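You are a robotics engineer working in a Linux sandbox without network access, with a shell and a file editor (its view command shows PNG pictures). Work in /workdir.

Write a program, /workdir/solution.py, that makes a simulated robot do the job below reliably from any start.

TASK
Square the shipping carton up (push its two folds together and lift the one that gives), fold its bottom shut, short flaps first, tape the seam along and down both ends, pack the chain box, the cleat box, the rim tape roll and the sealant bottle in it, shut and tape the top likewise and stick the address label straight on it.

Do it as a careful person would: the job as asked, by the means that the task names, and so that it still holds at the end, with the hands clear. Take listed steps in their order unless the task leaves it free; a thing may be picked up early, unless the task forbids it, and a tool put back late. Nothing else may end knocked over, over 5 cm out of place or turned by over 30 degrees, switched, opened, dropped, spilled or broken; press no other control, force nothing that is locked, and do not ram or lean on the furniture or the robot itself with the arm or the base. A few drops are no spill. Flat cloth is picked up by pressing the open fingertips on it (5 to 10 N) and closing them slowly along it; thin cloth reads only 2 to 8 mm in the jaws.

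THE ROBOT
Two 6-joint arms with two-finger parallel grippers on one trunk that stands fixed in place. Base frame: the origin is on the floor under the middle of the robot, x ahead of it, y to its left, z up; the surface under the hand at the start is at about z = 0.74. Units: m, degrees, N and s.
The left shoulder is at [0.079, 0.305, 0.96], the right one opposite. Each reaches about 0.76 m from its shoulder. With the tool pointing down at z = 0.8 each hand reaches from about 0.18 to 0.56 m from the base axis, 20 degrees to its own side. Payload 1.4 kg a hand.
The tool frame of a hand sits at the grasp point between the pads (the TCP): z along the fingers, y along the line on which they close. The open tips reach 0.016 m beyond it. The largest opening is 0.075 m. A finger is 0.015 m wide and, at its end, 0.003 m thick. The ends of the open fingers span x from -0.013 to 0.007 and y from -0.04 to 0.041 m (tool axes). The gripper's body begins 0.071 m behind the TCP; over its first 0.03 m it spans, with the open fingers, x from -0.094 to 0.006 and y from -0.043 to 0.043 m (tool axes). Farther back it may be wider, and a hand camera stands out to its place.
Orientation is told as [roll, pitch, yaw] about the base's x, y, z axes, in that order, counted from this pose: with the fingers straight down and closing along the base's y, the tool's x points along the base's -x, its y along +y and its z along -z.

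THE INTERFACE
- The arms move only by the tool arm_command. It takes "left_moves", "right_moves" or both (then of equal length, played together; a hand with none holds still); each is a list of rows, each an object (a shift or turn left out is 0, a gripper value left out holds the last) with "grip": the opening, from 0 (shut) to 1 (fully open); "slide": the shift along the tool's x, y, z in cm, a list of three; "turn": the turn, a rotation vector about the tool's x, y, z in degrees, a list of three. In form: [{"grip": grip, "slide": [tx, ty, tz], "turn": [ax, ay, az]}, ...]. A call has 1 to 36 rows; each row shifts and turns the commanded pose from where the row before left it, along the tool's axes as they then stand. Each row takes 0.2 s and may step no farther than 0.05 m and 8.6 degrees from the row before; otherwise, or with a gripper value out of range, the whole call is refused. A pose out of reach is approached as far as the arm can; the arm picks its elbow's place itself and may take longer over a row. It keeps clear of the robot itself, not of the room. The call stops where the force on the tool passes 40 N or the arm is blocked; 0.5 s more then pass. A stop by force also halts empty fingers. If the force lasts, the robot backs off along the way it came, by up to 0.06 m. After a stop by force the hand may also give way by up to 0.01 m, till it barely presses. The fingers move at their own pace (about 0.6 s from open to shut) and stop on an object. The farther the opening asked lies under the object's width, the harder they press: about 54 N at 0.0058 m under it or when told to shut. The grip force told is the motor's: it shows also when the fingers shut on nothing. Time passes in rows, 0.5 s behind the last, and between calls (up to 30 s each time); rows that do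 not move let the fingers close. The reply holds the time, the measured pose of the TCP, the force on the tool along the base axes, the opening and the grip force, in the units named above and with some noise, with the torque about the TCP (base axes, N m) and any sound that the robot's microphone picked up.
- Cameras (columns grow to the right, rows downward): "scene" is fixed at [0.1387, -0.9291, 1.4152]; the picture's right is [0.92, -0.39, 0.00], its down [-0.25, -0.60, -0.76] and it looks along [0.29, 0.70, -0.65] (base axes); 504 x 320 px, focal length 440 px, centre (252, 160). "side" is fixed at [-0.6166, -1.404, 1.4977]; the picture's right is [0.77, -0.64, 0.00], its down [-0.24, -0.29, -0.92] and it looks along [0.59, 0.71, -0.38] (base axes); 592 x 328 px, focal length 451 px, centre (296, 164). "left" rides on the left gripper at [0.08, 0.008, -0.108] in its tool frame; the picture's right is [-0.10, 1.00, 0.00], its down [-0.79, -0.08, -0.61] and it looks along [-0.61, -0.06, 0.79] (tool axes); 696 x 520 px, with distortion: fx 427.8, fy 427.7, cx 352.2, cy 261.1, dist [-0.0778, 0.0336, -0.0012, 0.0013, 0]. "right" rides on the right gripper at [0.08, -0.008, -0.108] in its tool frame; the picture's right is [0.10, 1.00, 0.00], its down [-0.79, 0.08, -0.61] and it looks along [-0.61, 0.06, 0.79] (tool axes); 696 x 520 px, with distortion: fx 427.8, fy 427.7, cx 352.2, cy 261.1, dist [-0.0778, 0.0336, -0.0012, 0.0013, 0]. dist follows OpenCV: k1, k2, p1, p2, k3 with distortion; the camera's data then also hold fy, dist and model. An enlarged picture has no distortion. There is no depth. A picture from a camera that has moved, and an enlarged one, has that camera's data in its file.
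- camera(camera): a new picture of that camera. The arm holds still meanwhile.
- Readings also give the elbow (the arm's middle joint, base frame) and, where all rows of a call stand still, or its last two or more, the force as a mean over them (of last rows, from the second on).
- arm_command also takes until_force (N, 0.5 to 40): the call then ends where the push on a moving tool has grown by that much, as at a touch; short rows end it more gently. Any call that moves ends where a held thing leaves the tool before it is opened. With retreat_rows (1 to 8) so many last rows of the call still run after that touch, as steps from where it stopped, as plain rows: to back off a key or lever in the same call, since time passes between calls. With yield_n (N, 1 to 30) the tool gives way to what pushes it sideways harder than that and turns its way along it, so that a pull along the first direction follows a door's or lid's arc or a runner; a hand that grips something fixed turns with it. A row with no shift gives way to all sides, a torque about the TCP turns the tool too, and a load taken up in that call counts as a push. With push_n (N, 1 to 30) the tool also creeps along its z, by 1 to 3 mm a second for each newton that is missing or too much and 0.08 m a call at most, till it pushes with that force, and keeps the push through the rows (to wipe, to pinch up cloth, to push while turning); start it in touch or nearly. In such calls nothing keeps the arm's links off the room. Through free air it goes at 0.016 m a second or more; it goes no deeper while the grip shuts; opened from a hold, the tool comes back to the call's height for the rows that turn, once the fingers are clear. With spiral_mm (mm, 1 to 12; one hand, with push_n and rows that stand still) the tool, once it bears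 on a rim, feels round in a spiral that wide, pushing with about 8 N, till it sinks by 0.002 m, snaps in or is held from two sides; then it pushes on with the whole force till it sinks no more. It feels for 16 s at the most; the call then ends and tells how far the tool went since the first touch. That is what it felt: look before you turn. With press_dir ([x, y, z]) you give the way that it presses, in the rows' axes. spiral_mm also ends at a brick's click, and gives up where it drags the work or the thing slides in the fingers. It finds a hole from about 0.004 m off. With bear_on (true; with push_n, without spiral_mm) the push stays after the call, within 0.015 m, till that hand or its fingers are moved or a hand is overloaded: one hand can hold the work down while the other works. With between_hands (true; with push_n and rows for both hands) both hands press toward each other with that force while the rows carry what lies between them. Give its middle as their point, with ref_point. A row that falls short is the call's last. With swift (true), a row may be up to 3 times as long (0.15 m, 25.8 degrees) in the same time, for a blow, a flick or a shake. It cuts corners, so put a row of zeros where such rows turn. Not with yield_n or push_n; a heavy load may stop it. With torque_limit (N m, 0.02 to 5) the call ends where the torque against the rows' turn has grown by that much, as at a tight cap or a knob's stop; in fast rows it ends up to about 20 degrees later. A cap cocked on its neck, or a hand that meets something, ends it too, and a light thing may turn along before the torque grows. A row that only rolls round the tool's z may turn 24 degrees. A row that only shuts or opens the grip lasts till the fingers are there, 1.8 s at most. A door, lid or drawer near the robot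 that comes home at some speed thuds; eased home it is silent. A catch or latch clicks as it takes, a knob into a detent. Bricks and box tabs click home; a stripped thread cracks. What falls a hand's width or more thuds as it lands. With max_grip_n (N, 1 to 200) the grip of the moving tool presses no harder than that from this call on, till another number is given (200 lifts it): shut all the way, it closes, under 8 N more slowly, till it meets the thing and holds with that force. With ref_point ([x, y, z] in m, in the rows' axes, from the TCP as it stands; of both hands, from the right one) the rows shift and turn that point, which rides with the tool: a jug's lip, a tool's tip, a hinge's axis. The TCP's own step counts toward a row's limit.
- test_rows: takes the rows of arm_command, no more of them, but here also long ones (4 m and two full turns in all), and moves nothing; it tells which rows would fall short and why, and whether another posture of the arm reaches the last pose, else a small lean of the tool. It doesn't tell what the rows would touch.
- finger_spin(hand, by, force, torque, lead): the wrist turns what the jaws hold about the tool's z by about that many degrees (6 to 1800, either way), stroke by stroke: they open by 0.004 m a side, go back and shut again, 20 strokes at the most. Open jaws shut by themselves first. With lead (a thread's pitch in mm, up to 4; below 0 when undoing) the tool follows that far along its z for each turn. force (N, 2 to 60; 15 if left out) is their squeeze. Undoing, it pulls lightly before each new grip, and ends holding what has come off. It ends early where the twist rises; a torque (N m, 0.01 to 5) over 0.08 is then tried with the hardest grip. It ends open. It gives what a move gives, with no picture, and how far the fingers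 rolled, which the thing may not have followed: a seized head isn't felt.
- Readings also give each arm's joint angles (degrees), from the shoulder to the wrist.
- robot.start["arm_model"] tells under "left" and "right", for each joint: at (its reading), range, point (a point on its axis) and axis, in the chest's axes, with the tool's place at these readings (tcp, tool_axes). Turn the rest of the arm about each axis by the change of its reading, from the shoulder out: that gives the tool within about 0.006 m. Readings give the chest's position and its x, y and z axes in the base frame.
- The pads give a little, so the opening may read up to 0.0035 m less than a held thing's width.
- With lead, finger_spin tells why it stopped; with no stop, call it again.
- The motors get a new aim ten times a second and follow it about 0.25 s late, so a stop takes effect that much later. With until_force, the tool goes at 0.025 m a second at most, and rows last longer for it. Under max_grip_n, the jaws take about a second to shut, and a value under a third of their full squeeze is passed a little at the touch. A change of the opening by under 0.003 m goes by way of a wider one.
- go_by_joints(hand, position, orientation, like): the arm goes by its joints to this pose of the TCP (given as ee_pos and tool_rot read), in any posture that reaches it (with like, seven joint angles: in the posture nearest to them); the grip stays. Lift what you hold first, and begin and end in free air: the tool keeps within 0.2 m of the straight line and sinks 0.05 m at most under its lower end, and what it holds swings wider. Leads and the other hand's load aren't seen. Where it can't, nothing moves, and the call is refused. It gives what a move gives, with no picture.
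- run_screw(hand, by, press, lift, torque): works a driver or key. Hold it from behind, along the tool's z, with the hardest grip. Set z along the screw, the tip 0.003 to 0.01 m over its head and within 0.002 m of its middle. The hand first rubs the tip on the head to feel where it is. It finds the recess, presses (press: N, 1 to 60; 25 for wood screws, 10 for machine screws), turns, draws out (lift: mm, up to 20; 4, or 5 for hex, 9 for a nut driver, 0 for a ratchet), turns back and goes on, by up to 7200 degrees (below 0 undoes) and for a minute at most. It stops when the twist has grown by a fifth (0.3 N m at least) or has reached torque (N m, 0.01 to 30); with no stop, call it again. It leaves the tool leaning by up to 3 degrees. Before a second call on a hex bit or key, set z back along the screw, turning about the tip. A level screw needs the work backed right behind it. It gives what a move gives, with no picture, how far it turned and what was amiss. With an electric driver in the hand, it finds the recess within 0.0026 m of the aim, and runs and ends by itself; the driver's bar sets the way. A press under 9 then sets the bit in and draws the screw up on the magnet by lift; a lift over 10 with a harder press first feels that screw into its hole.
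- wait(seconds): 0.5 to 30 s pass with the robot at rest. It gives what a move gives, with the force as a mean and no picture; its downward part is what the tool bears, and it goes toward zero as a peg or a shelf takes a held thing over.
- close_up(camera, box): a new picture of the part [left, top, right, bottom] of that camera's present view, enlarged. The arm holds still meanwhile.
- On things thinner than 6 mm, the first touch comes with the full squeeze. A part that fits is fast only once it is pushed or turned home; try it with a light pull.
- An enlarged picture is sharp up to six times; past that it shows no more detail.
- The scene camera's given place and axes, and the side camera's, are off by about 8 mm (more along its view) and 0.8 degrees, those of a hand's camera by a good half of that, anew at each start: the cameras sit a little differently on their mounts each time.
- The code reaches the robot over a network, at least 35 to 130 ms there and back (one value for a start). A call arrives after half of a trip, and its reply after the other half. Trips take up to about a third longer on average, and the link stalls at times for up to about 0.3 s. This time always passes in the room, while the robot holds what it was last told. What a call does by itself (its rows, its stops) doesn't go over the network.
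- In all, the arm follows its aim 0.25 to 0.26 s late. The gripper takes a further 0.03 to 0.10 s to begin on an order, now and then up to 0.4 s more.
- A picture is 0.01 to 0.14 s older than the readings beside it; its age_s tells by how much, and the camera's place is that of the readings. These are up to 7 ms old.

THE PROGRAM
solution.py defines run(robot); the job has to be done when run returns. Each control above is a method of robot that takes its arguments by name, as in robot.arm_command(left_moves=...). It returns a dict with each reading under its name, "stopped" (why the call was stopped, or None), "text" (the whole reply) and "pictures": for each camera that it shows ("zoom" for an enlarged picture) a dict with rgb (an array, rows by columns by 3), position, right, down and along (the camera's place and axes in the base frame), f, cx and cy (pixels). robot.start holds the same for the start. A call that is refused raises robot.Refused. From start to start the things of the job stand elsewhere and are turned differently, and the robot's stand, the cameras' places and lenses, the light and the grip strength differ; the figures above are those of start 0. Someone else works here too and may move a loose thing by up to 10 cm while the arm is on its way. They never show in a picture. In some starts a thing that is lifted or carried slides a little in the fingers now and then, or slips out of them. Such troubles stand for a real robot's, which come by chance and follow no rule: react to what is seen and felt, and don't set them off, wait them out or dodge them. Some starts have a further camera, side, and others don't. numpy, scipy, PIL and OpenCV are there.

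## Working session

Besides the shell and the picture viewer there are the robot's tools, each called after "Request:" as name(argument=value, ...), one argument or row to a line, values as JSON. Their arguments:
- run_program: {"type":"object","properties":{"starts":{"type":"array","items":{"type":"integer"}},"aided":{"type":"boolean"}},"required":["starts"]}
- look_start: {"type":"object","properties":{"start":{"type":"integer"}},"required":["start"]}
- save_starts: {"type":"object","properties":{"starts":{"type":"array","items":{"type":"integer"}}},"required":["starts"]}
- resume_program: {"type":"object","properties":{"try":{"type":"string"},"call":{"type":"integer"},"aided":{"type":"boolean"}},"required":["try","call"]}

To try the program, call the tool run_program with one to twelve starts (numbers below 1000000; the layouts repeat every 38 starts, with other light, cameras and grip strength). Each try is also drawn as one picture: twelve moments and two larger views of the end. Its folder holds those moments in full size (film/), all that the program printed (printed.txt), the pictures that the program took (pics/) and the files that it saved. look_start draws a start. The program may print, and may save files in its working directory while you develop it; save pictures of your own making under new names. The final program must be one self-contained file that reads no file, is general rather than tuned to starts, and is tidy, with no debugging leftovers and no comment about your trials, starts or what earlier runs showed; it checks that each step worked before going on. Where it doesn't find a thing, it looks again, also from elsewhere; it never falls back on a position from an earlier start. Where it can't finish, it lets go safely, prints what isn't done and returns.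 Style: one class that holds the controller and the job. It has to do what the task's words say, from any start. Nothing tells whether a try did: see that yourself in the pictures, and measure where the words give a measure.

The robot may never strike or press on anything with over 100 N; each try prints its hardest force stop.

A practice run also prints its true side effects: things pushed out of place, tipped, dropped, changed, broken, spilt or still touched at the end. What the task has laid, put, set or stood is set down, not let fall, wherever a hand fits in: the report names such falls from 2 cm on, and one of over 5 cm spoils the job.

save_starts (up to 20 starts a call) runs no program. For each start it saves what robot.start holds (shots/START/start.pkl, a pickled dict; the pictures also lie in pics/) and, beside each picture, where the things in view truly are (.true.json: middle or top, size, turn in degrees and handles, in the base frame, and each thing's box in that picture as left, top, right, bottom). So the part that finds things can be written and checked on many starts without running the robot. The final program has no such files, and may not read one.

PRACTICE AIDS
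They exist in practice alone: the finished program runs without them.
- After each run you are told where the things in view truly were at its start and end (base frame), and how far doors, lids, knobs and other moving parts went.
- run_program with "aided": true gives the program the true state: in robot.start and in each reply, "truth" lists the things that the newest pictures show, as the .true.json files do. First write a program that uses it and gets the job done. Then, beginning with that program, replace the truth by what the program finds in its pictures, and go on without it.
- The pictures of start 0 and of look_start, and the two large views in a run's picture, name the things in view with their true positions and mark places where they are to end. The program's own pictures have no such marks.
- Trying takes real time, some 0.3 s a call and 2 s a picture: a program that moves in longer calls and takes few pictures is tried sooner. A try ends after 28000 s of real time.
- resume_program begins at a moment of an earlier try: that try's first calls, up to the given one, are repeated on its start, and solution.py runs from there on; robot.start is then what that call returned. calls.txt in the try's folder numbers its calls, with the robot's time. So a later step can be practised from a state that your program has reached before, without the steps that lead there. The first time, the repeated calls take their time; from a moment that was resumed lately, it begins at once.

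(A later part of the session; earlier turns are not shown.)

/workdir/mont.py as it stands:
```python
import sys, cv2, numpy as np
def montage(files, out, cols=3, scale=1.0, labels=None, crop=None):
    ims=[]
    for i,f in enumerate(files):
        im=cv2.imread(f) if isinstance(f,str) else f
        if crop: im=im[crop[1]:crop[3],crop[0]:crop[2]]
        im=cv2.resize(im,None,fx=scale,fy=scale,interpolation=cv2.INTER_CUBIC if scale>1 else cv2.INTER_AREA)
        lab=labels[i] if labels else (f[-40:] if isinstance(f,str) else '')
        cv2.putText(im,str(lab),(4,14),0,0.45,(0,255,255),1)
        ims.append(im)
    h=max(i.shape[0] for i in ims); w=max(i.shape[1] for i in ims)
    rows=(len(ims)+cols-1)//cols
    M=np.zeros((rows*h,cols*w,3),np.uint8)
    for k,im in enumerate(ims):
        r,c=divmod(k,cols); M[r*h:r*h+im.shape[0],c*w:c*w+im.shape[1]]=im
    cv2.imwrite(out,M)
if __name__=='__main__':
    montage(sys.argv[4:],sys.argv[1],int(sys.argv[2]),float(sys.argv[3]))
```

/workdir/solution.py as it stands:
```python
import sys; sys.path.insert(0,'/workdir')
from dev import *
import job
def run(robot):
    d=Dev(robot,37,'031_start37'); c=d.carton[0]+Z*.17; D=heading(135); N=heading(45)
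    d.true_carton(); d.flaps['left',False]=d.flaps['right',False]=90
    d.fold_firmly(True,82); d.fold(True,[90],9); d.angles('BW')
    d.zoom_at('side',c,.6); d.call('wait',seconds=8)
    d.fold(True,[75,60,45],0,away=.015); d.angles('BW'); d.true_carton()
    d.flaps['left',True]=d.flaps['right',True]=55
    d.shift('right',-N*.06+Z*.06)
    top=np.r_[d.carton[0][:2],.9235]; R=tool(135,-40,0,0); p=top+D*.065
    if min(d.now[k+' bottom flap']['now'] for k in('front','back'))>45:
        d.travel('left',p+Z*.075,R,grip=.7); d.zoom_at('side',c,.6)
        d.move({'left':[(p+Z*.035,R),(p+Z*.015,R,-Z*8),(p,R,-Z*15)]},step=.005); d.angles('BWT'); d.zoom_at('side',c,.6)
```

View /workdir/tmp/m.png

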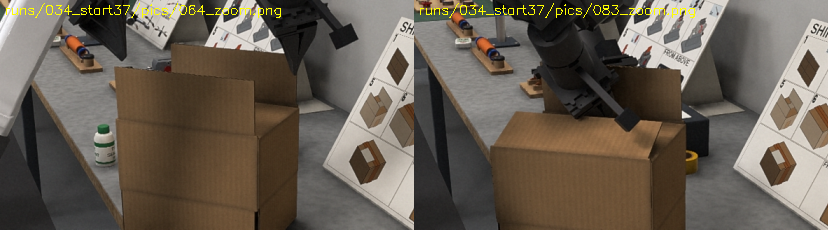

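```bash
cd /workdir && ls && wc -l job.py dev.py solution.py
```

```text
__pycache__
dev.py
geo.py
job.py
kin.py
l.sh
last.sh
lib.py
lib2.py
mont.py
pics
runs
s.sh
shots
show.sh
solution.py
start0
study1.py
study2.py
study3.py
study4.py
tmp
vis.py
  411 job.py
   75 dev.py
   15 solution.py
  501 total
```

```bash
cd /workdir && cat job.py
```

```text
"""Erects a shipping carton, tapes its bottom, packs it, tapes its top and labels it."""
import numpy as np
from scipy.spatial.transform import Rotation

X, Y, Z = np.eye(3)
HANDS = ('left', 'right')
SIDE = {'left': 1, 'right': -1}
NONE = np.zeros(3)

# Arm: link lengths, joint ranges and joint stiffness (N m per radian).
UPPER, FORE, WRIST, PALM, ASIDE, CRANK = 0.264, 0.2521, 0.074, 0.1663, 0.044, 13.77
LOW = np.array([-148., -88, 2, -88, 2, -118])
HIGH = np.array([173., 118, 175, 88, 178, 118])
STIFFNESS = np.array([80., 80, 80, 20, 10, 10])
DOWN = np.diag([-1., 1, -1])
TIP = np.array([-0.003, 0, 0.016])

# Carton: half length and half width between the walls' middles, wall height, flap length.
LONG, SHORT, WALL, FLAP, BOARD = 0.105, 0.0765, 0.106, 0.075, 0.003
TABLE = 0.74
SPOT, SEAM = np.array([0.41, -0.15, TABLE]), 135

# How the hands lean (see tool, told from the seam) while they fold the flaps, by the flaps' angle.
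SHORT_LEANS = {'left': {0: (-40, 0, 0), 100: (-48, 0, 0), 150: (-24, -2, 0)},
               'right': {0: (12, 33, 136), 100: (22, 18, 136), 135: (26, 16, 148), 150: (20, 15, 152)}}
LONG_LEANS = {'left': {0: (-46, -26, -26), 90: (-42, -22, -26)}, 'right': {0: (5, 48, 130), 90: (5, 47, 145)}}


def unit(v):
    return np.asarray(v, float) / np.linalg.norm(v)


def sin(degrees):
    return np.sin(np.radians(degrees))


def cos(degrees):
    return np.cos(np.radians(degrees))


def heading(azimuth):
    return np.array([cos(azimuth), sin(azimuth), 0.])


def azimuth(v):
    return np.degrees(np.arctan2(v[1], v[0]))


def wrap(angle, period=360):
    return (angle + period / 2) % period - period / 2


def cross(a, b):
    return np.array([a[1] * b[2] - a[2] * b[1], a[2] * b[0] - a[0] * b[2], a[0] * b[1] - a[1] * b[0]])


def turn(axis, degrees):
    return Rotation.from_rotvec(unit(axis) * np.radians(degrees)).as_matrix()


def turn_between(a, b):
    """Rotation vector, in degrees and in the axes of a, that takes frame a to frame b."""
    return Rotation.from_matrix(a.T @ b).as_rotvec(degrees=True)


def frame(z, x):
    z = unit(z)
    x = unit(x - z * np.dot(x, z))
    return np.column_stack([x, cross(z, x), z])


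def tool(bearing, along, across, camera):
    """Tool axes: the fingers lean along a bearing and to the right of it; the camera's side is turned from it."""
    lean = heading(bearing) * along + heading(bearing - 90) * across
    return Rotation.from_rotvec(cross(lean, Z), degrees=True).as_matrix() @ frame(-Z, heading(bearing + camera))


def blend(table, key):
    """The row of a table {key: values} at this key, interpolated."""
    return [np.interp(key, list(table), column) for column in zip(*table.values())]


def forward(hand, q):
    """Joint points, joint axes, TCP and tool axes for six joint angles."""
    side = SIDE[hand]
    out = heading(-side * q[0])
    across = np.array([-out[1], out[0], 0])
    upper, fore, wrist = (out * sin(a) + Z * cos(a) for a in (q[1], q[1] + q[2] - CRANK, q[1] + q[2] + q[3]))
    base = np.array([0.06, 0.3 * side, 0.96])
    shoulder = base + 0.02 * out
    elbow = shoulder + UPPER * upper
    pitch = elbow + FORE * fore
    yaw = pitch + WRIST * wrist
    axis = cross(across, wrist)
    z = wrist * sin(q[4]) - side * across * cos(q[4])
    x = axis * cos(q[5]) - side * cross(z, axis) * sin(q[5])
    return (np.array([base, shoulder, elbow, pitch, yaw, yaw]),
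            np.array([-side * Z, across, across, across, -side * axis, -side * z]),
            yaw + PALM * z + ASIDE * x, np.column_stack([x, cross(z, x), z]))


def inverse(hand, tcp, axes):
    """Joint angles for a pose of the TCP, and how many degrees they keep from their limits."""
    side = SIDE[hand]
    x, z = axes[:, 0], axes[:, 2]
    yaw = tcp - ASIDE * x - PALM * z - [0.06, 0.3 * side, 0.96]
    out = unit([yaw[0], yaw[1], 0])
    across = np.array([-out[1], out[0], 0])
    wrist = unit(z - across * (z @ across))
    pitch = yaw - WRIST * wrist
    ahead, up = pitch @ out - 0.02, pitch[2]
    span = np.hypot(ahead, up)
    bend = np.arccos(np.clip((span ** 2 - UPPER ** 2 - FORE ** 2) / (2 * UPPER * FORE), -1, 1))
    lean = np.degrees(np.arctan2(ahead, up) - np.arctan2(FORE * np.sin(bend), UPPER + FORE * np.cos(bend)))
    elbow = np.degrees(bend) + CRANK
    axis = cross(across, wrist)
    q = np.array([-side * azimuth(out), lean, elbow, wrap(azimuth([wrist[2], wrist @ out]) - lean - elbow),
                  90 + side * np.degrees(np.arcsin(z @ across)), -side * azimuth([axis @ x, cross(axis, x) @ z])])
    stretch = np.degrees(bend) - 15 - 1000 * max(span - UPPER - FORE, 0)
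    return q, min((q - LOW).min(), (HIGH - q).min(), stretch)


def hand_balls(opening):
    """Balls (x, y, z, radius in tool axes) that fill the gripper; the first 24 are the fingers."""
    balls = []
    for s in (1, -1):
        y = s * opening / 2
        balls += [np.linspace([0.001, y + s * 0.005, -0.004, 0.004], [-0.006, y + s * 0.012, -0.065, 0.012], 5),
                  np.linspace([-0.03, y + s * 0.005, 0, 0.004], [-0.088, y + s * 0.012, -0.055, 0.012], 6),
                  [[-0.04, y + s * 0.012, -0.05, 0.012]]]
    balls += [np.linspace([-0.012, y, -0.075, 0.016], [-0.083, y, -0.075, 0.016], 4) for y in (-0.03, 0, 0.03)]
    balls += [np.linspace([-0.046, 0, -0.11, 0.031], [-0.046, 0, -0.18, 0.031], 3), [[-0.085, 0, -0.098, 0.016]],
              np.linspace([0, 0, -0.124, 0.007], [0.06, 0, -0.124, 0.007], 4), [[0.085, 0, -0.121, 0.02]]]
    return np.vstack(balls)


def arm_balls(hand, q, held):
    """The balls of the hand (held, in tool axes), the wrist and the forearm in the base frame."""
    points, joint_axes, tcp, axes = forward(hand, q)
    motor = points[4] + np.outer([0.04, 0.068], SIDE[hand] * joint_axes[4])
    return np.vstack([np.c_[tcp + held[:, :3] @ axes.T, held[:, 3]], np.c_[motor, [0.035] * 2],
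                      np.c_[np.linspace(points[3], points[2], 6), [0.045] * 6]])


def box_gaps(balls, boxes):
    """How far each ball is from the nearest of the boxes (centres, axes, half sizes)."""
    centres, axes, halves = boxes
    out = np.abs((balls[None, :, :3] - centres[:, None]) @ axes) - halves[:, None]
    return (np.linalg.norm(np.maximum(out, 0), axis=2) + np.minimum(out.max(2), 0)).min(0) - balls[:, 3]


def ball_gap(a, b):
    return (np.linalg.norm(a[:, None, :3] - b[None, :, :3], axis=2) - a[:, 3:] - b[:, 3]).min()


Trouble = RuntimeError


class Packer:
    """The controller of both arms and the steps of the job."""

    def __init__(self, robot):
        self.robot = robot
        self.reading = robot.start
        self.errors = {hand: np.zeros(15) for hand in HANDS}
        self.point = {hand: TIP for hand in HANDS}
        self.load = {hand: (0, NONE) for hand in HANDS}
        self.cargo = {hand: np.zeros((0, 4)) for hand in HANDS}
        self.things = {}
        self.carton = None
        self.flaps = {}
        self.random = np.random.default_rng(0)
        self.sent = {hand: self.read_pose(hand) for hand in HANDS}
        self.goal = {hand: (*self.pose(hand), NONE) for hand in HANDS}

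    # ---- arms ----

    def call(self, control, **arguments):
        reply = getattr(self.robot, control)(**arguments)
        if 'left_ee_pos' in reply:
            self.reading = reply
        return reply

    def read_pose(self, hand):
        turned = Rotation.from_euler('xyz', self.reading[hand + '_tool_rot'], degrees=True)
        return np.array(self.reading[hand + '_ee_pos']), turned.as_matrix() @ DOWN

    def opening(self, hand):
        return self.reading[hand + '_grip_width']

    def joints(self, hand):
        return inverse(hand, *self.read_pose(hand))[0] + self.errors[hand][:6]

    def place(self, hand, q):
        """Working point and tool axes at these joint angles."""
        _, _, tcp, axes = forward(hand, q)
        return tcp + self.errors[hand][12:] / 1000 + axes @ self.point[hand], axes

    def pose(self, hand):
        return self.place(hand, self.joints(hand))

    def solve(self, hand, point, axes):
        return inverse(hand, point - axes @ self.point[hand] - self.errors[hand][12:] / 1000, axes)

    def work_with(self, hand, point):
        """Makes another point, given in tool axes, the one that poses refer to."""
        at, axes, force = self.goal[hand]
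        self.goal[hand] = (at + axes @ (point - self.point[hand]), axes, force)
        self.point[hand] = point

    def levers(self, hand, q):
        """Joint torques per newton at the working point, and those that bear the load."""
        points, joint_axes, tcp, axes = forward(hand, q)
        weight, centre = self.load[hand]
        return (np.cross(joint_axes, tcp + axes @ self.point[hand] - points),
                np.cross(joint_axes, tcp + axes @ centre - points)[:, 2] * weight)

    def aim(self, hand, point, axes, force):
        """The pose to command so that the soft joints hold the hand here, pressing with force."""
        q, _ = self.solve(hand, point, axes)
        levers, bearing = self.levers(hand, q)
        q = q - self.errors[hand][:6] + np.degrees((levers @ force + bearing) / STIFFNESS)
        return forward(hand, np.clip(q, LOW + 1, HIGH - 1))[2:]

    def felt(self, hand):
        """The force with which the hand presses, from how far its joints trail the command."""
        q = self.joints(hand)
        levers, bearing = self.levers(hand, q)
        trail = inverse(hand, *self.sent[hand])[0] + self.errors[hand][:6] - q
        trust = 1 / np.array([0.4, 0.6, 0.6, 0.12, 0.08, 0.05])
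        return np.linalg.lstsq(levers * trust[:, None], (np.radians(trail) * STIFFNESS - bearing) * trust, rcond=None)[0]

    @staticmethod
    def between(starts, ends, step, swing):
        """Cuts the ways of the hands from one pose and force to the next into equally many pieces."""
        turns = {hand: turn_between(starts[hand][1], ends[hand][1]) for hand in ends}
        count = max(max(np.linalg.norm(ends[hand][0] - starts[hand][0]) / step, np.linalg.norm(turns[hand]) / swing,
                        np.linalg.norm(ends[hand][2] - starts[hand][2]) / 3) for hand in ends)
        count = max(int(np.ceil(count - 1e-6)), 1)
        return [{hand: (starts[hand][0] * (1 - a) + ends[hand][0] * a,
                        starts[hand][1] @ Rotation.from_rotvec(turns[hand] * a, degrees=True).as_matrix(),
                        starts[hand][2] * (1 - a) + ends[hand][2] * a) for hand in ends}
                for a in np.arange(1, count + 1) / count]

    def move(self, ways, step=0.03, swing=7, grip=None, **options):
        """Plays lists of (point, axes, force) for one or both hands; tells whether nothing stopped it."""
        rows = {hand: [] for hand in ways}
        for stage in zip(*ways.values()):
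            ends = {hand: (np.asarray(s[0], float), s[1], np.asarray(s[2], float) if len(s) > 2 else NONE)
                    for hand, s in zip(ways, stage)}
            for piece in self.between(self.goal, ends, step, swing):
                self.goal.update(piece)
                aims = {hand: (*self.aim(hand, *piece[hand]), NONE) for hand in ways}
                for row in self.between({hand: (*self.sent[hand], NONE) for hand in ways}, aims, 0.049, 8.5):
                    for hand, (tcp, axes, _) in row.items():
                        before, before_axes = self.sent[hand]
                        rows[hand].append({'slide': (before_axes.T @ (tcp - before) * 100).tolist(),
                                           'turn': turn_between(before_axes, axes).tolist()})
                        self.sent[hand] = tcp, axes
        for hand, opening in (grip or {}).items():
            rows[hand][0]['grip'] = opening
        for first in range(0, max(map(len, rows.values())), 36):
            moves = {hand + '_moves': rows[hand][first:first + 36] for hand in ways}
            if self.call('arm_command', **moves, **options)['stopped']:
                for hand in ways:
                    self.sent[hand] = self.read_pose(hand)
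                    self.goal[hand] = (*self.pose(hand), NONE)
                return False
        return True

    def go(self, hand, point, axes=None, force=NONE, **options):
        return self.move({hand: [(point, self.goal[hand][1] if axes is None else axes, force)]}, **options)

    def shift(self, hand, by, **options):
        return self.go(hand, self.goal[hand][0] + by, **options)

    def track(self, ways, most, step=0.008):
        """Like move, but stage by stage, adding up to most newtons to the forces where a hand lags."""
        extra = {hand: NONE for hand in ways}
        for stage in zip(*ways.values()):
            if not self.move({hand: [(s[0], s[1], s[2] + extra[hand])] for hand, s in zip(ways, stage)}, step=step):
                return False
            self.angles('BT')
            for hand in ways:
                levers = self.levers(hand, self.joints(hand))[0]
                give = levers.T @ (levers / STIFFNESS[:, None]) + np.eye(3) / 1000
                more = extra[hand] + 0.7 * np.linalg.solve(give, self.goal[hand][0] - self.pose(hand)[0])
                extra[hand] = more * min(1, most / np.linalg.norm(more))
        return True

    def grip(self, hand, opening, **options):
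        self.call('arm_command', **{hand + '_moves': [{'grip': opening}]}, **options)

    def obstacles(self):
        boxes = [(np.array([0.6, 0, TABLE - 0.05]), np.eye(3), np.array([0.45, 1.5, 0.05])), *self.things.values()]
        if self.carton:
            centre, seam, top = self.carton
            for long in (False, True):
                for hand in HANDS:
                    hinge, out = self.hinge(hand, long)
                    width, angle = LONG if long else SHORT, self.flaps[hand, long]
                    along = Z * cos(angle) - out * sin(angle)
                    boxes.append((hinge - Z * (top - TABLE) / 2, frame(Z, out), np.array([BOARD, width, (top - TABLE) / 2])))
                    boxes.append((hinge + along * FLAP / 2, frame(along, out + Z), np.array([BOARD, width, FLAP / 2])))
        return [np.array(part) for part in zip(*boxes)]

    def body(self, hand, opening=None):
        return np.vstack([hand_balls(self.opening(hand) if opening is None else opening), self.cargo[hand]])

    def balls(self, hand, q, body):
        return arm_balls(hand, q, body) + np.r_[self.errors[hand][12:] / 1000, 0]

    def route(self, hand, end, opening):
        """Joint angles along a way from the hand's goal to the joint angles end that keeps clear of everything."""
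        def room(q):
            balls = self.balls(hand, q, body)
            return min(box_gaps(balls, boxes).min(), ball_gap(balls, other)), balls[0, :3]

        def clear(way, wanted):
            for q in way[self.random.permutation(len(way))]:
                gap, at = room(q)
                if gap < min(wanted, *(g - 0.002 + 0.25 * np.linalg.norm(at - p) for g, p in ends)):
                    return False
            return True

        def through(knots):
            return np.vstack([np.linspace(a, b, 2 + int(np.abs((b - a) * reach).max() / 1.5))[1:] for a, b in zip(knots, knots[1:])])

        partner = HANDS[hand == 'left']
        body, boxes, reach = self.body(hand, opening), self.obstacles(), np.array([1, 1, 0.8, 0.5, 0.4, 0.2])
        other = self.balls(partner, self.solve(partner, *self.goal[partner][:2])[0], self.body(partner))
        start = self.solve(hand, *self.goal[hand][:2])[0]
        ends = [room(start), room(end)]
        for wanted in (0.03, 0.015, 0.005):
            best, shortest = None, np.inf
            for attempt in range(1500):
                stops = [[], [0.5], [0.1, 0.9], [0.05, 0.5, 0.95]][attempt and 1 + attempt % 3]
                spread = min(0.03 * attempt + 2, 25) / reach
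                knots = [start, *(np.clip(start + (end - start) * a + self.random.normal(0, spread * min(a, 1 - a) ** 0.5),
                                          LOW + [8, 8, 30, 8, 12, 8], HIGH - [8, 8, 8, 8, 12, 8]) for a in stops), end]
                length = np.linalg.norm(np.diff(knots, axis=0) * reach, axis=1).sum()
                if length < shortest and clear(through(knots), wanted):
                    best, shortest, found = through(knots), length, attempt
                if best is not None and (found == 0 or attempt > found + 150):
                    break
            if best is not None:
                return best
        raise Trouble(f'the {hand} arm finds no clear way')

    def travel(self, hand, point, axes, grip=None):
        """Goes through free air to this pose."""
        end, margin = self.solve(hand, np.asarray(point, float), axes)
        if margin < -3:
            raise Trouble(f'the {hand} arm cannot reach far enough')
        way = self.route(hand, end, None if grip is None else max(grip * 0.075, self.opening(hand)))
        return self.move({hand: [self.place(hand, q) for q in way[::-2][::-1]]}, step=0.045, swing=8,
                         grip=None if grip is None else {hand: grip})

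    # ---- the carton ----

    def stand_up(self, hinge, bearing):
        """Pinches the upper flap of the lying carton (its hinge, and the way from there into the carton) and stands it on the spot."""
        def pinch(bearing, pitch):
            return frame(heading(bearing) * cos(pitch) - Z * sin(pitch), heading(bearing - 90))

        def over(foot, bearing, tilt, pitch):
            at = foot + heading(bearing) * (width * sin(tilt) - length * cos(tilt)) + Z * (length * sin(tilt) + width * cos(tilt))
            return at - pinch(bearing, pitch)[:, 2] * 0.048, pinch(bearing, pitch)

        length, width = WALL + FLAP, 2 * SHORT
        self.work_with('right', NONE)
        axes = pinch(bearing, 30)
        at = hinge - heading(bearing) * 0.05
        self.travel('right', at - axes[:, 2] * 0.07, axes, grip=0.8)
        self.go('right', at, step=0.012)
        self.grip('right', 0)
        start = hinge + heading(bearing) * length - Z * width
        end, last = SPOT - heading(SEAM - 90) * SHORT, SEAM - 90
        way = [over(start + (end - start) * a + Z * lift, bearing + (last - bearing) * b, tilt, pitch)
               for a, b, lift, tilt, pitch in ((0.05, 0, 0, 15, 33), (0.25, 0.1, 0.01, 30, 42), (0.6, 0.5, 0.015, 42, 53),
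                                               (1, 1, 0.012, 52, 63), (1, 1, 0, 62, 68), (1, 1, 0, 78, 74), (1, 1, 0, 90, 80))]
        self.move({'right': way}, step=0.015, swing=4)
        self.grip('right', 0.45)
        self.shift('right', -self.goal['right'][1][:, 2] * 0.055)
        self.work_with('right', TIP)

    def hinge(self, hand, long):
        """Middle of the hinge of this hand's long or short flap, and the way outwards there."""
        centre, seam, top = self.carton
        out = heading(seam - 90 * long) * SIDE[hand]
        return np.r_[centre[:2], top - 0.004 * (not long)] + out * (SHORT if long else LONG), out

    def on_flap(self, hand, long, angle, force=0., away=0.004, radius=0.06):
        """Pose and force of a fingertip on the outside of this hand's long or short flap."""
        seam = self.carton[1]
        hinge, out = self.hinge(hand, long)
        along, normal = Z * cos(angle) - out * sin(angle), out * cos(angle) + Z * sin(angle)
        aside = heading(seam - 90) * 0.005 * (not long)
        return (hinge + aside + along * radius + normal * away,
                tool(seam, *blend((LONG_LEANS if long else SHORT_LEANS)[hand], angle)), -normal * force)

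    def fold(self, long, angles, force, **options):
        return self.move({hand: [self.on_flap(hand, long, a, force, **options) for a in angles] for hand in HANDS}, step=0.008)

    def fold_firmly(self, long, last):
        """Folds two facing flaps at once, so that their pushes cancel."""
        for hand in HANDS:
            self.travel(hand, *self.on_flap(hand, long, 0, away=0.022)[:2], grip=0)
        strength = 8.5 if long else 5.5
        angles = [0, 6, 12, 18, 24, 30, *range(38, last, 10), last]
        self.track({hand: [self.on_flap(hand, long, a, strength * min(a / 24, 1)) for a in angles] for hand in HANDS}, 7)
```

```bash
cd /workdir && cat dev.py && cat solution.py && cat l.sh s.sh
```

```text
import sys,time,pickle,builtins; sys.path.insert(0,'/workdir')
from job import *
np.set_printoptions(precision=4,suppress=True,linewidth=200)
_log=open('log.txt','w')
def log(*a): _log.write(' '.join(str(x) for x in a)+'\n'); _log.flush()
class Dev(Packer):
    quiet=False
    def __init__(s,robot,start=None,resume=None,**kw):
        s.truth={}; s.now={}; s.t0=time.time(); s.n=0; s.start=start; s.depth=0
        super().__init__(robot)
        if resume:
            best=None
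            with open(f'/workdir/runs/{resume}/rec.pkl','rb') as f:
                while True:
                    try: r=pickle.load(f)
                    except EOFError: break
                    if r['t']<=robot.start.get('t',1e9)+0.3: best=r
            log('resumed',best['t'],robot.start.get('t'))
            if 'cmd' in best:
                s.sent=best['cmd']; s.truth=best['truth']; s.calib()
                s.goal={h:(g[0]+g[1]@TIP,g[1],g[2]) for h,g in best['goal'].items()}
            else: s.__dict__.update({k:v for k,v in best.items() if k not in('t','reading','t0')})
        elif start is not None and kw.get('calib',True): s.calib()
        s.take(robot.start)
    def calib(s):
        s.errors={h:np.array(v) for h,v in pickle.load(open('/workdir/tmp/calib.pkl','rb'))[s.start].items() if h in HANDS}
        s.goal={h:(*s.pose(h),NONE) for h in HANDS}
    def take(s,r):
        if 'truth' in r:
            s.now={t['name'].replace('shipping carton ',''):t for t in r['truth']}; s.truth.update(s.now)
    def save(s):
        if s.reading.get('dry'): return
        with open('rec.pkl','ab') as f: pickle.dump(dict({k:v for k,v in s.__dict__.items() if k not in('robot','reading','now')},t=s.reading['t']),f)
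    def call(s,control,**kw):
        r=super().call(control,**kw); s.n+=1; s.take(r); s.save(); return r
    def report(s,tag,hands):
        t='[%d %.0fs] %s'%(s.n,s.reading['t'],tag)
        for h in hands:
            p,R=s.pose(h); g=s.goal[h]
            t+=' |%s %s e%s a%.0f F%s w%.0f'%(h[0],np.round(p,3),np.round((p-g[0])*1000).astype(int),np.linalg.norm(turn_between(R,g[1])),np.round(s.felt(h)).astype(int),s.opening(h)*1000)
        if s.reading.get('stopped'): t+=' STOP '+str(s.reading['stopped'])[8:70]
        for l in s.reading.get('text','').split('\n'):
            if l and not l.startswith(('t:','left_','right_','chest','left joints','right joints','stops so far','stopped in')): t+=' // '+l
        log(' '.join(t.split()).replace('[ ','['))
    def aim(s,h,p,R,F):
        q,m=s.solve(h,p,R)
        if m<s.__dict__.get('worst',(99,))[0]: s.worst=(m,h,np.round(q).astype(int))
        return super().aim(h,p,R,F)
    def move(s,ways,*a,**kw):
        s.worst=(99,); r=super().move(ways,*a,**kw); s.save()
        f=sys._getframe(1)
        while f.f_code.co_name in('go','shift','travel','move','fold'): f=f.f_back
        if not s.quiet or not r: s.report(f.f_code.co_name+':%d'%f.f_lineno,ways)
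        if s.worst[0]<8: log('   !! margin %.0f %s %s'%s.worst)
        return r
    def angles(s,which='BTW'):
        t=' '.join('%s=%.0f'%(k[0]+k.split()[1][0].upper(),v['now']) for k,v in sorted(s.now.items(),key=lambda a:a[0].split()[1:]+a[0].split()[:1]) if 'now' in v and k.split()[0] in('left','right','front','back') and k.split()[1][0].upper() in which)
        c=s.now.get('shipping carton'); i=s.now.get('inside')
        log('    ',t,c and (c['centre'],c['yaw'],c['tilt']),i and i['top'])
    def zoom_at(s,c,p,size=0.5):
        if s.reading.get('dry'): return
        pic=pickle.load(open(f'/workdir/shots/{s.start}/start.pkl','rb'))['pictures'][c]
        d=np.array(p)-pic['position']; z=d@pic['along']; u=pic['cx']+pic['f']*(d@pic['right'])/z; v=pic['cy']+pic['f']*(d@pic['down'])/z
        H,W=pic['rgb'].shape[:2]; w=min(pic['f']*size/z/2,W/2); h=w*H/W
        u=np.clip(u,w,W-w); v=np.clip(v,h,H-h)
        return s.call('close_up',camera=c,box=[int(b) for b in (u-w,v-h,u+w,v+h)])['pictures']['zoom']
    def true_carton(s):
        """standing carton from truth"""
        T=s.now; c=T.get('shipping carton')
        W=[T[k+' wall']['centre'] for k in('left','right') if k+' wall' in T]
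        yaw=c['yaw']; seam=135+wrap(yaw-135,180); n=heading(seam-90); f=np.array(c['centre'])
        if len(W)==2: ctr=np.mean(W,0)
        else: ctr=f+n*SHORT*np.sign((SPOT-f)@n)
        s.carton=(np.r_[ctr[:2],TABLE],seam,f[2]+WALL/2); log('carton',np.round(ctr,3),seam,s.carton[2])
        if not s.flaps: s.flaps={(h,l):0 for h in HANDS for l in(False,True)}
import sys; sys.path.insert(0,'/workdir')
from dev import *
import job
def run(robot):
    d=Dev(robot,37,'031_start37'); c=d.carton[0]+Z*.17; D=heading(135); N=heading(45)
    d.true_carton(); d.flaps['left',False]=d.flaps['right',False]=90
    d.fold_firmly(True,82); d.fold(True,[90],9); d.angles('BW')
    d.zoom_at('side',c,.6); d.call('wait',seconds=8)
    d.fold(True,[75,60,45],0,away=.015); d.angles('BW'); d.true_carton()
    d.flaps['left',True]=d.flaps['right',True]=55
    d.shift('right',-N*.06+Z*.06)
    top=np.r_[d.carton[0][:2],.9235]; R=tool(135,-40,0,0); p=top+D*.065
    if min(d.now[k+' bottom flap']['now'] for k in('front','back'))>45:
        d.travel('left',p+Z*.075,R,grip=.7); d.zoom_at('side',c,.6)
        d.move({'left':[(p+Z*.035,R),(p+Z*.015,R,-Z*8),(p,R,-Z*15)]},step=.005); d.angles('BWT'); d.zoom_at('side',c,.6)
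#!/bin/bash
cd /workdir; d=${2:-$(ls -d runs/* | tail -1)}; echo $d; cut -c1-${1:-200} $d/log.txt
#!/bin/bash
# montage of the last N pictures of the last run: s.sh N cols scale [dir]
cd /workdir; d=${4:-$(ls -d runs/* | tail -1)}; python3 mont.py tmp/m.png ${2:-2} ${3:-0.7} $(ls $d/pics/*.png | tail -${1:-4})
```

```bash
cd /workdir && ./l.sh 230 && ls runs/034*/pics | tail -5 && ./s.sh 2 2 1.0
```

```text
runs/034_start37
resumed 91.8 91.9
carton [ 0.416 -0.173  0.869] 135.0 0.922
[21 95s] fold_firmly:408 |l [0.484 -0.103 0.983] e[-2 1 1] a0 F[0 0 0] w0
[22 100s] fold_firmly:408 |r [0.347 -0.243 0.983] e[1 0 1] a0 F[0 0 0] w0
[23 102s] track:281 |l [0.473 -0.115 0.979] e[0 1 -3] a0 F[0 0 0] w0 |r [0.358 -0.229 0.981] e[-1 1 -1] a0 F[0 0 1] w0
     bB=-1 fB=-2 lB=91 rB=90 bT=2 fT=0 lT=1 ([0.359, -0.226, 0.869], -45.0, 90) [0.413, -0.171, 0.916]
[24 102s] track:281 |l [0.466 -0.121 0.979] e[-2 -1 -3] a1 F[-2 0 0] w0 |r [0.362 -0.225 0.982] e[-2 0 0] a0 F[3 2 -1] w0
     bB=5 fB=4 lB=91 rB=90 bT=2 fT=0 lT=1 ([0.358, -0.228, 0.869], -45.0, 90) [0.412, -0.173, 0.916]
[25 103s] track:281 |l [0.461 -0.126 0.979] e[-3 -1 -3] a1 F[-2 -2 0] w0 |r [0.366 -0.219 0.982] e[-2 2 0] a1 F[5 3 -2] w0
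     bB=11 fB=9 lB=91 rB=90 bT=2 fT=0 lT=1 ([0.357, -0.226, 0.869], -45.0, 90) [0.411, -0.172, 0.916]
[26 104s] track:281 |l [0.456 -0.131 0.978] e[-4 -1 -3] a1 F[-3 -4 -1] w0 |r [0.37 -0.215 0.98 ] e[-3 2 0] a1 F[7 4 -3] w0
     bB=16 fB=15 lB=91 rB=90 bT=2 fT=0 lT=1 ([0.357, -0.226, 0.869], -45.0, 90) [0.411, -0.172, 0.916]
[27 105s] track:281 |l [0.451 -0.136 0.977] e[-5 -2 -2] a1 F[-4 -5 -2] w0 |r [0.374 -0.211 0.977] e[-2 2 -2] a1 F[8 5 -4] w0
     bB=18 fB=25 lB=91 rB=90 bT=0 fT=3 lT=1 ([0.354, -0.229, 0.869], -45.0, 90) [0.408, -0.175, 0.916]
[28 105s] track:281 |l [0.45 -0.138 0.976] e[-1 -1 0] a0 F[-4 -4 -3] w0 |r [0.379 -0.207 0.973] e[-2 1 -3] a1 F[7 4 -4] w0
     bB=20 fB=31 lB=91 rB=90 bT=0 fT=3 lT=1 ([0.355, -0.23, 0.869], -45.0, 90) [0.409, -0.176, 0.916]
[29 106s] track:281 |l [0.45 -0.14 0.974] e[4 3 2] a1 F[-4 -5 -5] w0 |r [0.383 -0.204 0.969] e[-3 -1 -3] a1 F[8 4 -5] w0
     bB=21 fB=38 lB=91 rB=90 bT=0 fT=3 lT=1 ([0.355, -0.231, 0.869], -45.0, 90) [0.408, -0.176, 0.916]
[30 107s] track:281 |l [0.454 -0.142 0.963] e[13 6 -2] a3 F[-6 -3 -5] w0 |r [0.388 -0.198 0.961] e[-3 -1 -4] a1 F[7 4 -6] w0
     bB=22 fB=51 lB=91 rB=90 bT=-1 fT=4 lT=1 ([0.354, -0.232, 0.869], -45.0, 90) [0.408, -0.177, 0.916]
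[31 108s] track:281 |l [0.452 -0.146 0.96 ] e[17 8 3] a3 F[-6 -3 -6] w0 |r [0.391 -0.196 0.948] e[-6 -4 -9] a2 F[7 3 -6] w0
     bB=22 fB=67 lB=91 rB=90 bT=-3 fT=7 lT=1 ([0.351, -0.235, 0.869], -45.0, 90) [0.405, -0.18, 0.916]
[32 109s] track:281 |l [0.429 -0.157 0.938] e[-3 0 -10] a1 F[-6 0 -4] w0 |r [0.401 -0.196 0.942] e[1 -7 -6] a2 F[4 3 -5] w0
     bB=8 fB=64 lB=91 rB=90 bT=-2 fT=1 rT=-0 ([0.326, -0.271, 0.869], -40.0, 90) [0.375, -0.212, 0.916]
[33 110s] track:281 |l [0.4 -0.156 0.898] e[-29 4 -40] a8 F[-1 1 0] w0 |r [0.402 -0.189 0.931] e[-1 -3 -8] a2 F[1 1 -3] w0
     bB=9 fB=54 lB=91 rB=90 bT=-1 lT=1 rT=-0 ([0.311, -0.292, 0.869], -37.0, 90) [0.357, -0.23, 0.916]
[34 111s] track:281 |l [0.416 -0.156 0.907] e[-12 4 -27] a4 F[0 1 2] w0 |r [0.402 -0.188 0.929] e[-1 -2 -5] a1 F[2 1 -3] w0
     bB=9 fB=56 lB=91 rB=90 bT=-1 lT=1 rT=-0 ([0.311, -0.292, 0.869], -37.0, 90) [0.357, -0.23, 0.916]
[35 112s] run:7 |l [0.41 -0.137 0.869] e[-17 24 -57] a10 F[0 0 -1] w0 |r [0.395 -0.191 0.908] e[-10 -7 -18] a4 F[-1 0 -5] w0
     bB=6 fB=72 lB=91 rB=90 bW=93 lW=87 rW=87 ([0.3, -0.299, 0.869], -38.0, 90) [0.347, -0.239, 0.916]
[38 124s] run:9 |l [0.446 -0.142 0.969] e[-1 -1 -6] a1 F[-1 2 1] w0 |r [0.384 -0.205 0.973] e[0 -1 -2] a0 F[-1 0 1] w0
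     bB=6 fB=38 lB=91 rB=90 bW=93 lW=87 rW=87 ([0.31, -0.285, 0.869], -39.0, 90) [0.359, -0.225, 0.916]
carton [ 0.361 -0.227  0.869] 141.0 0.922
[39 125s] run:11 |r [0.342 -0.246 1.032] e[0 1 -3] a0 F[-2 -1 2] w0
064_zoom.json
064_zoom.png
083_zoom.json
083_zoom.png
```

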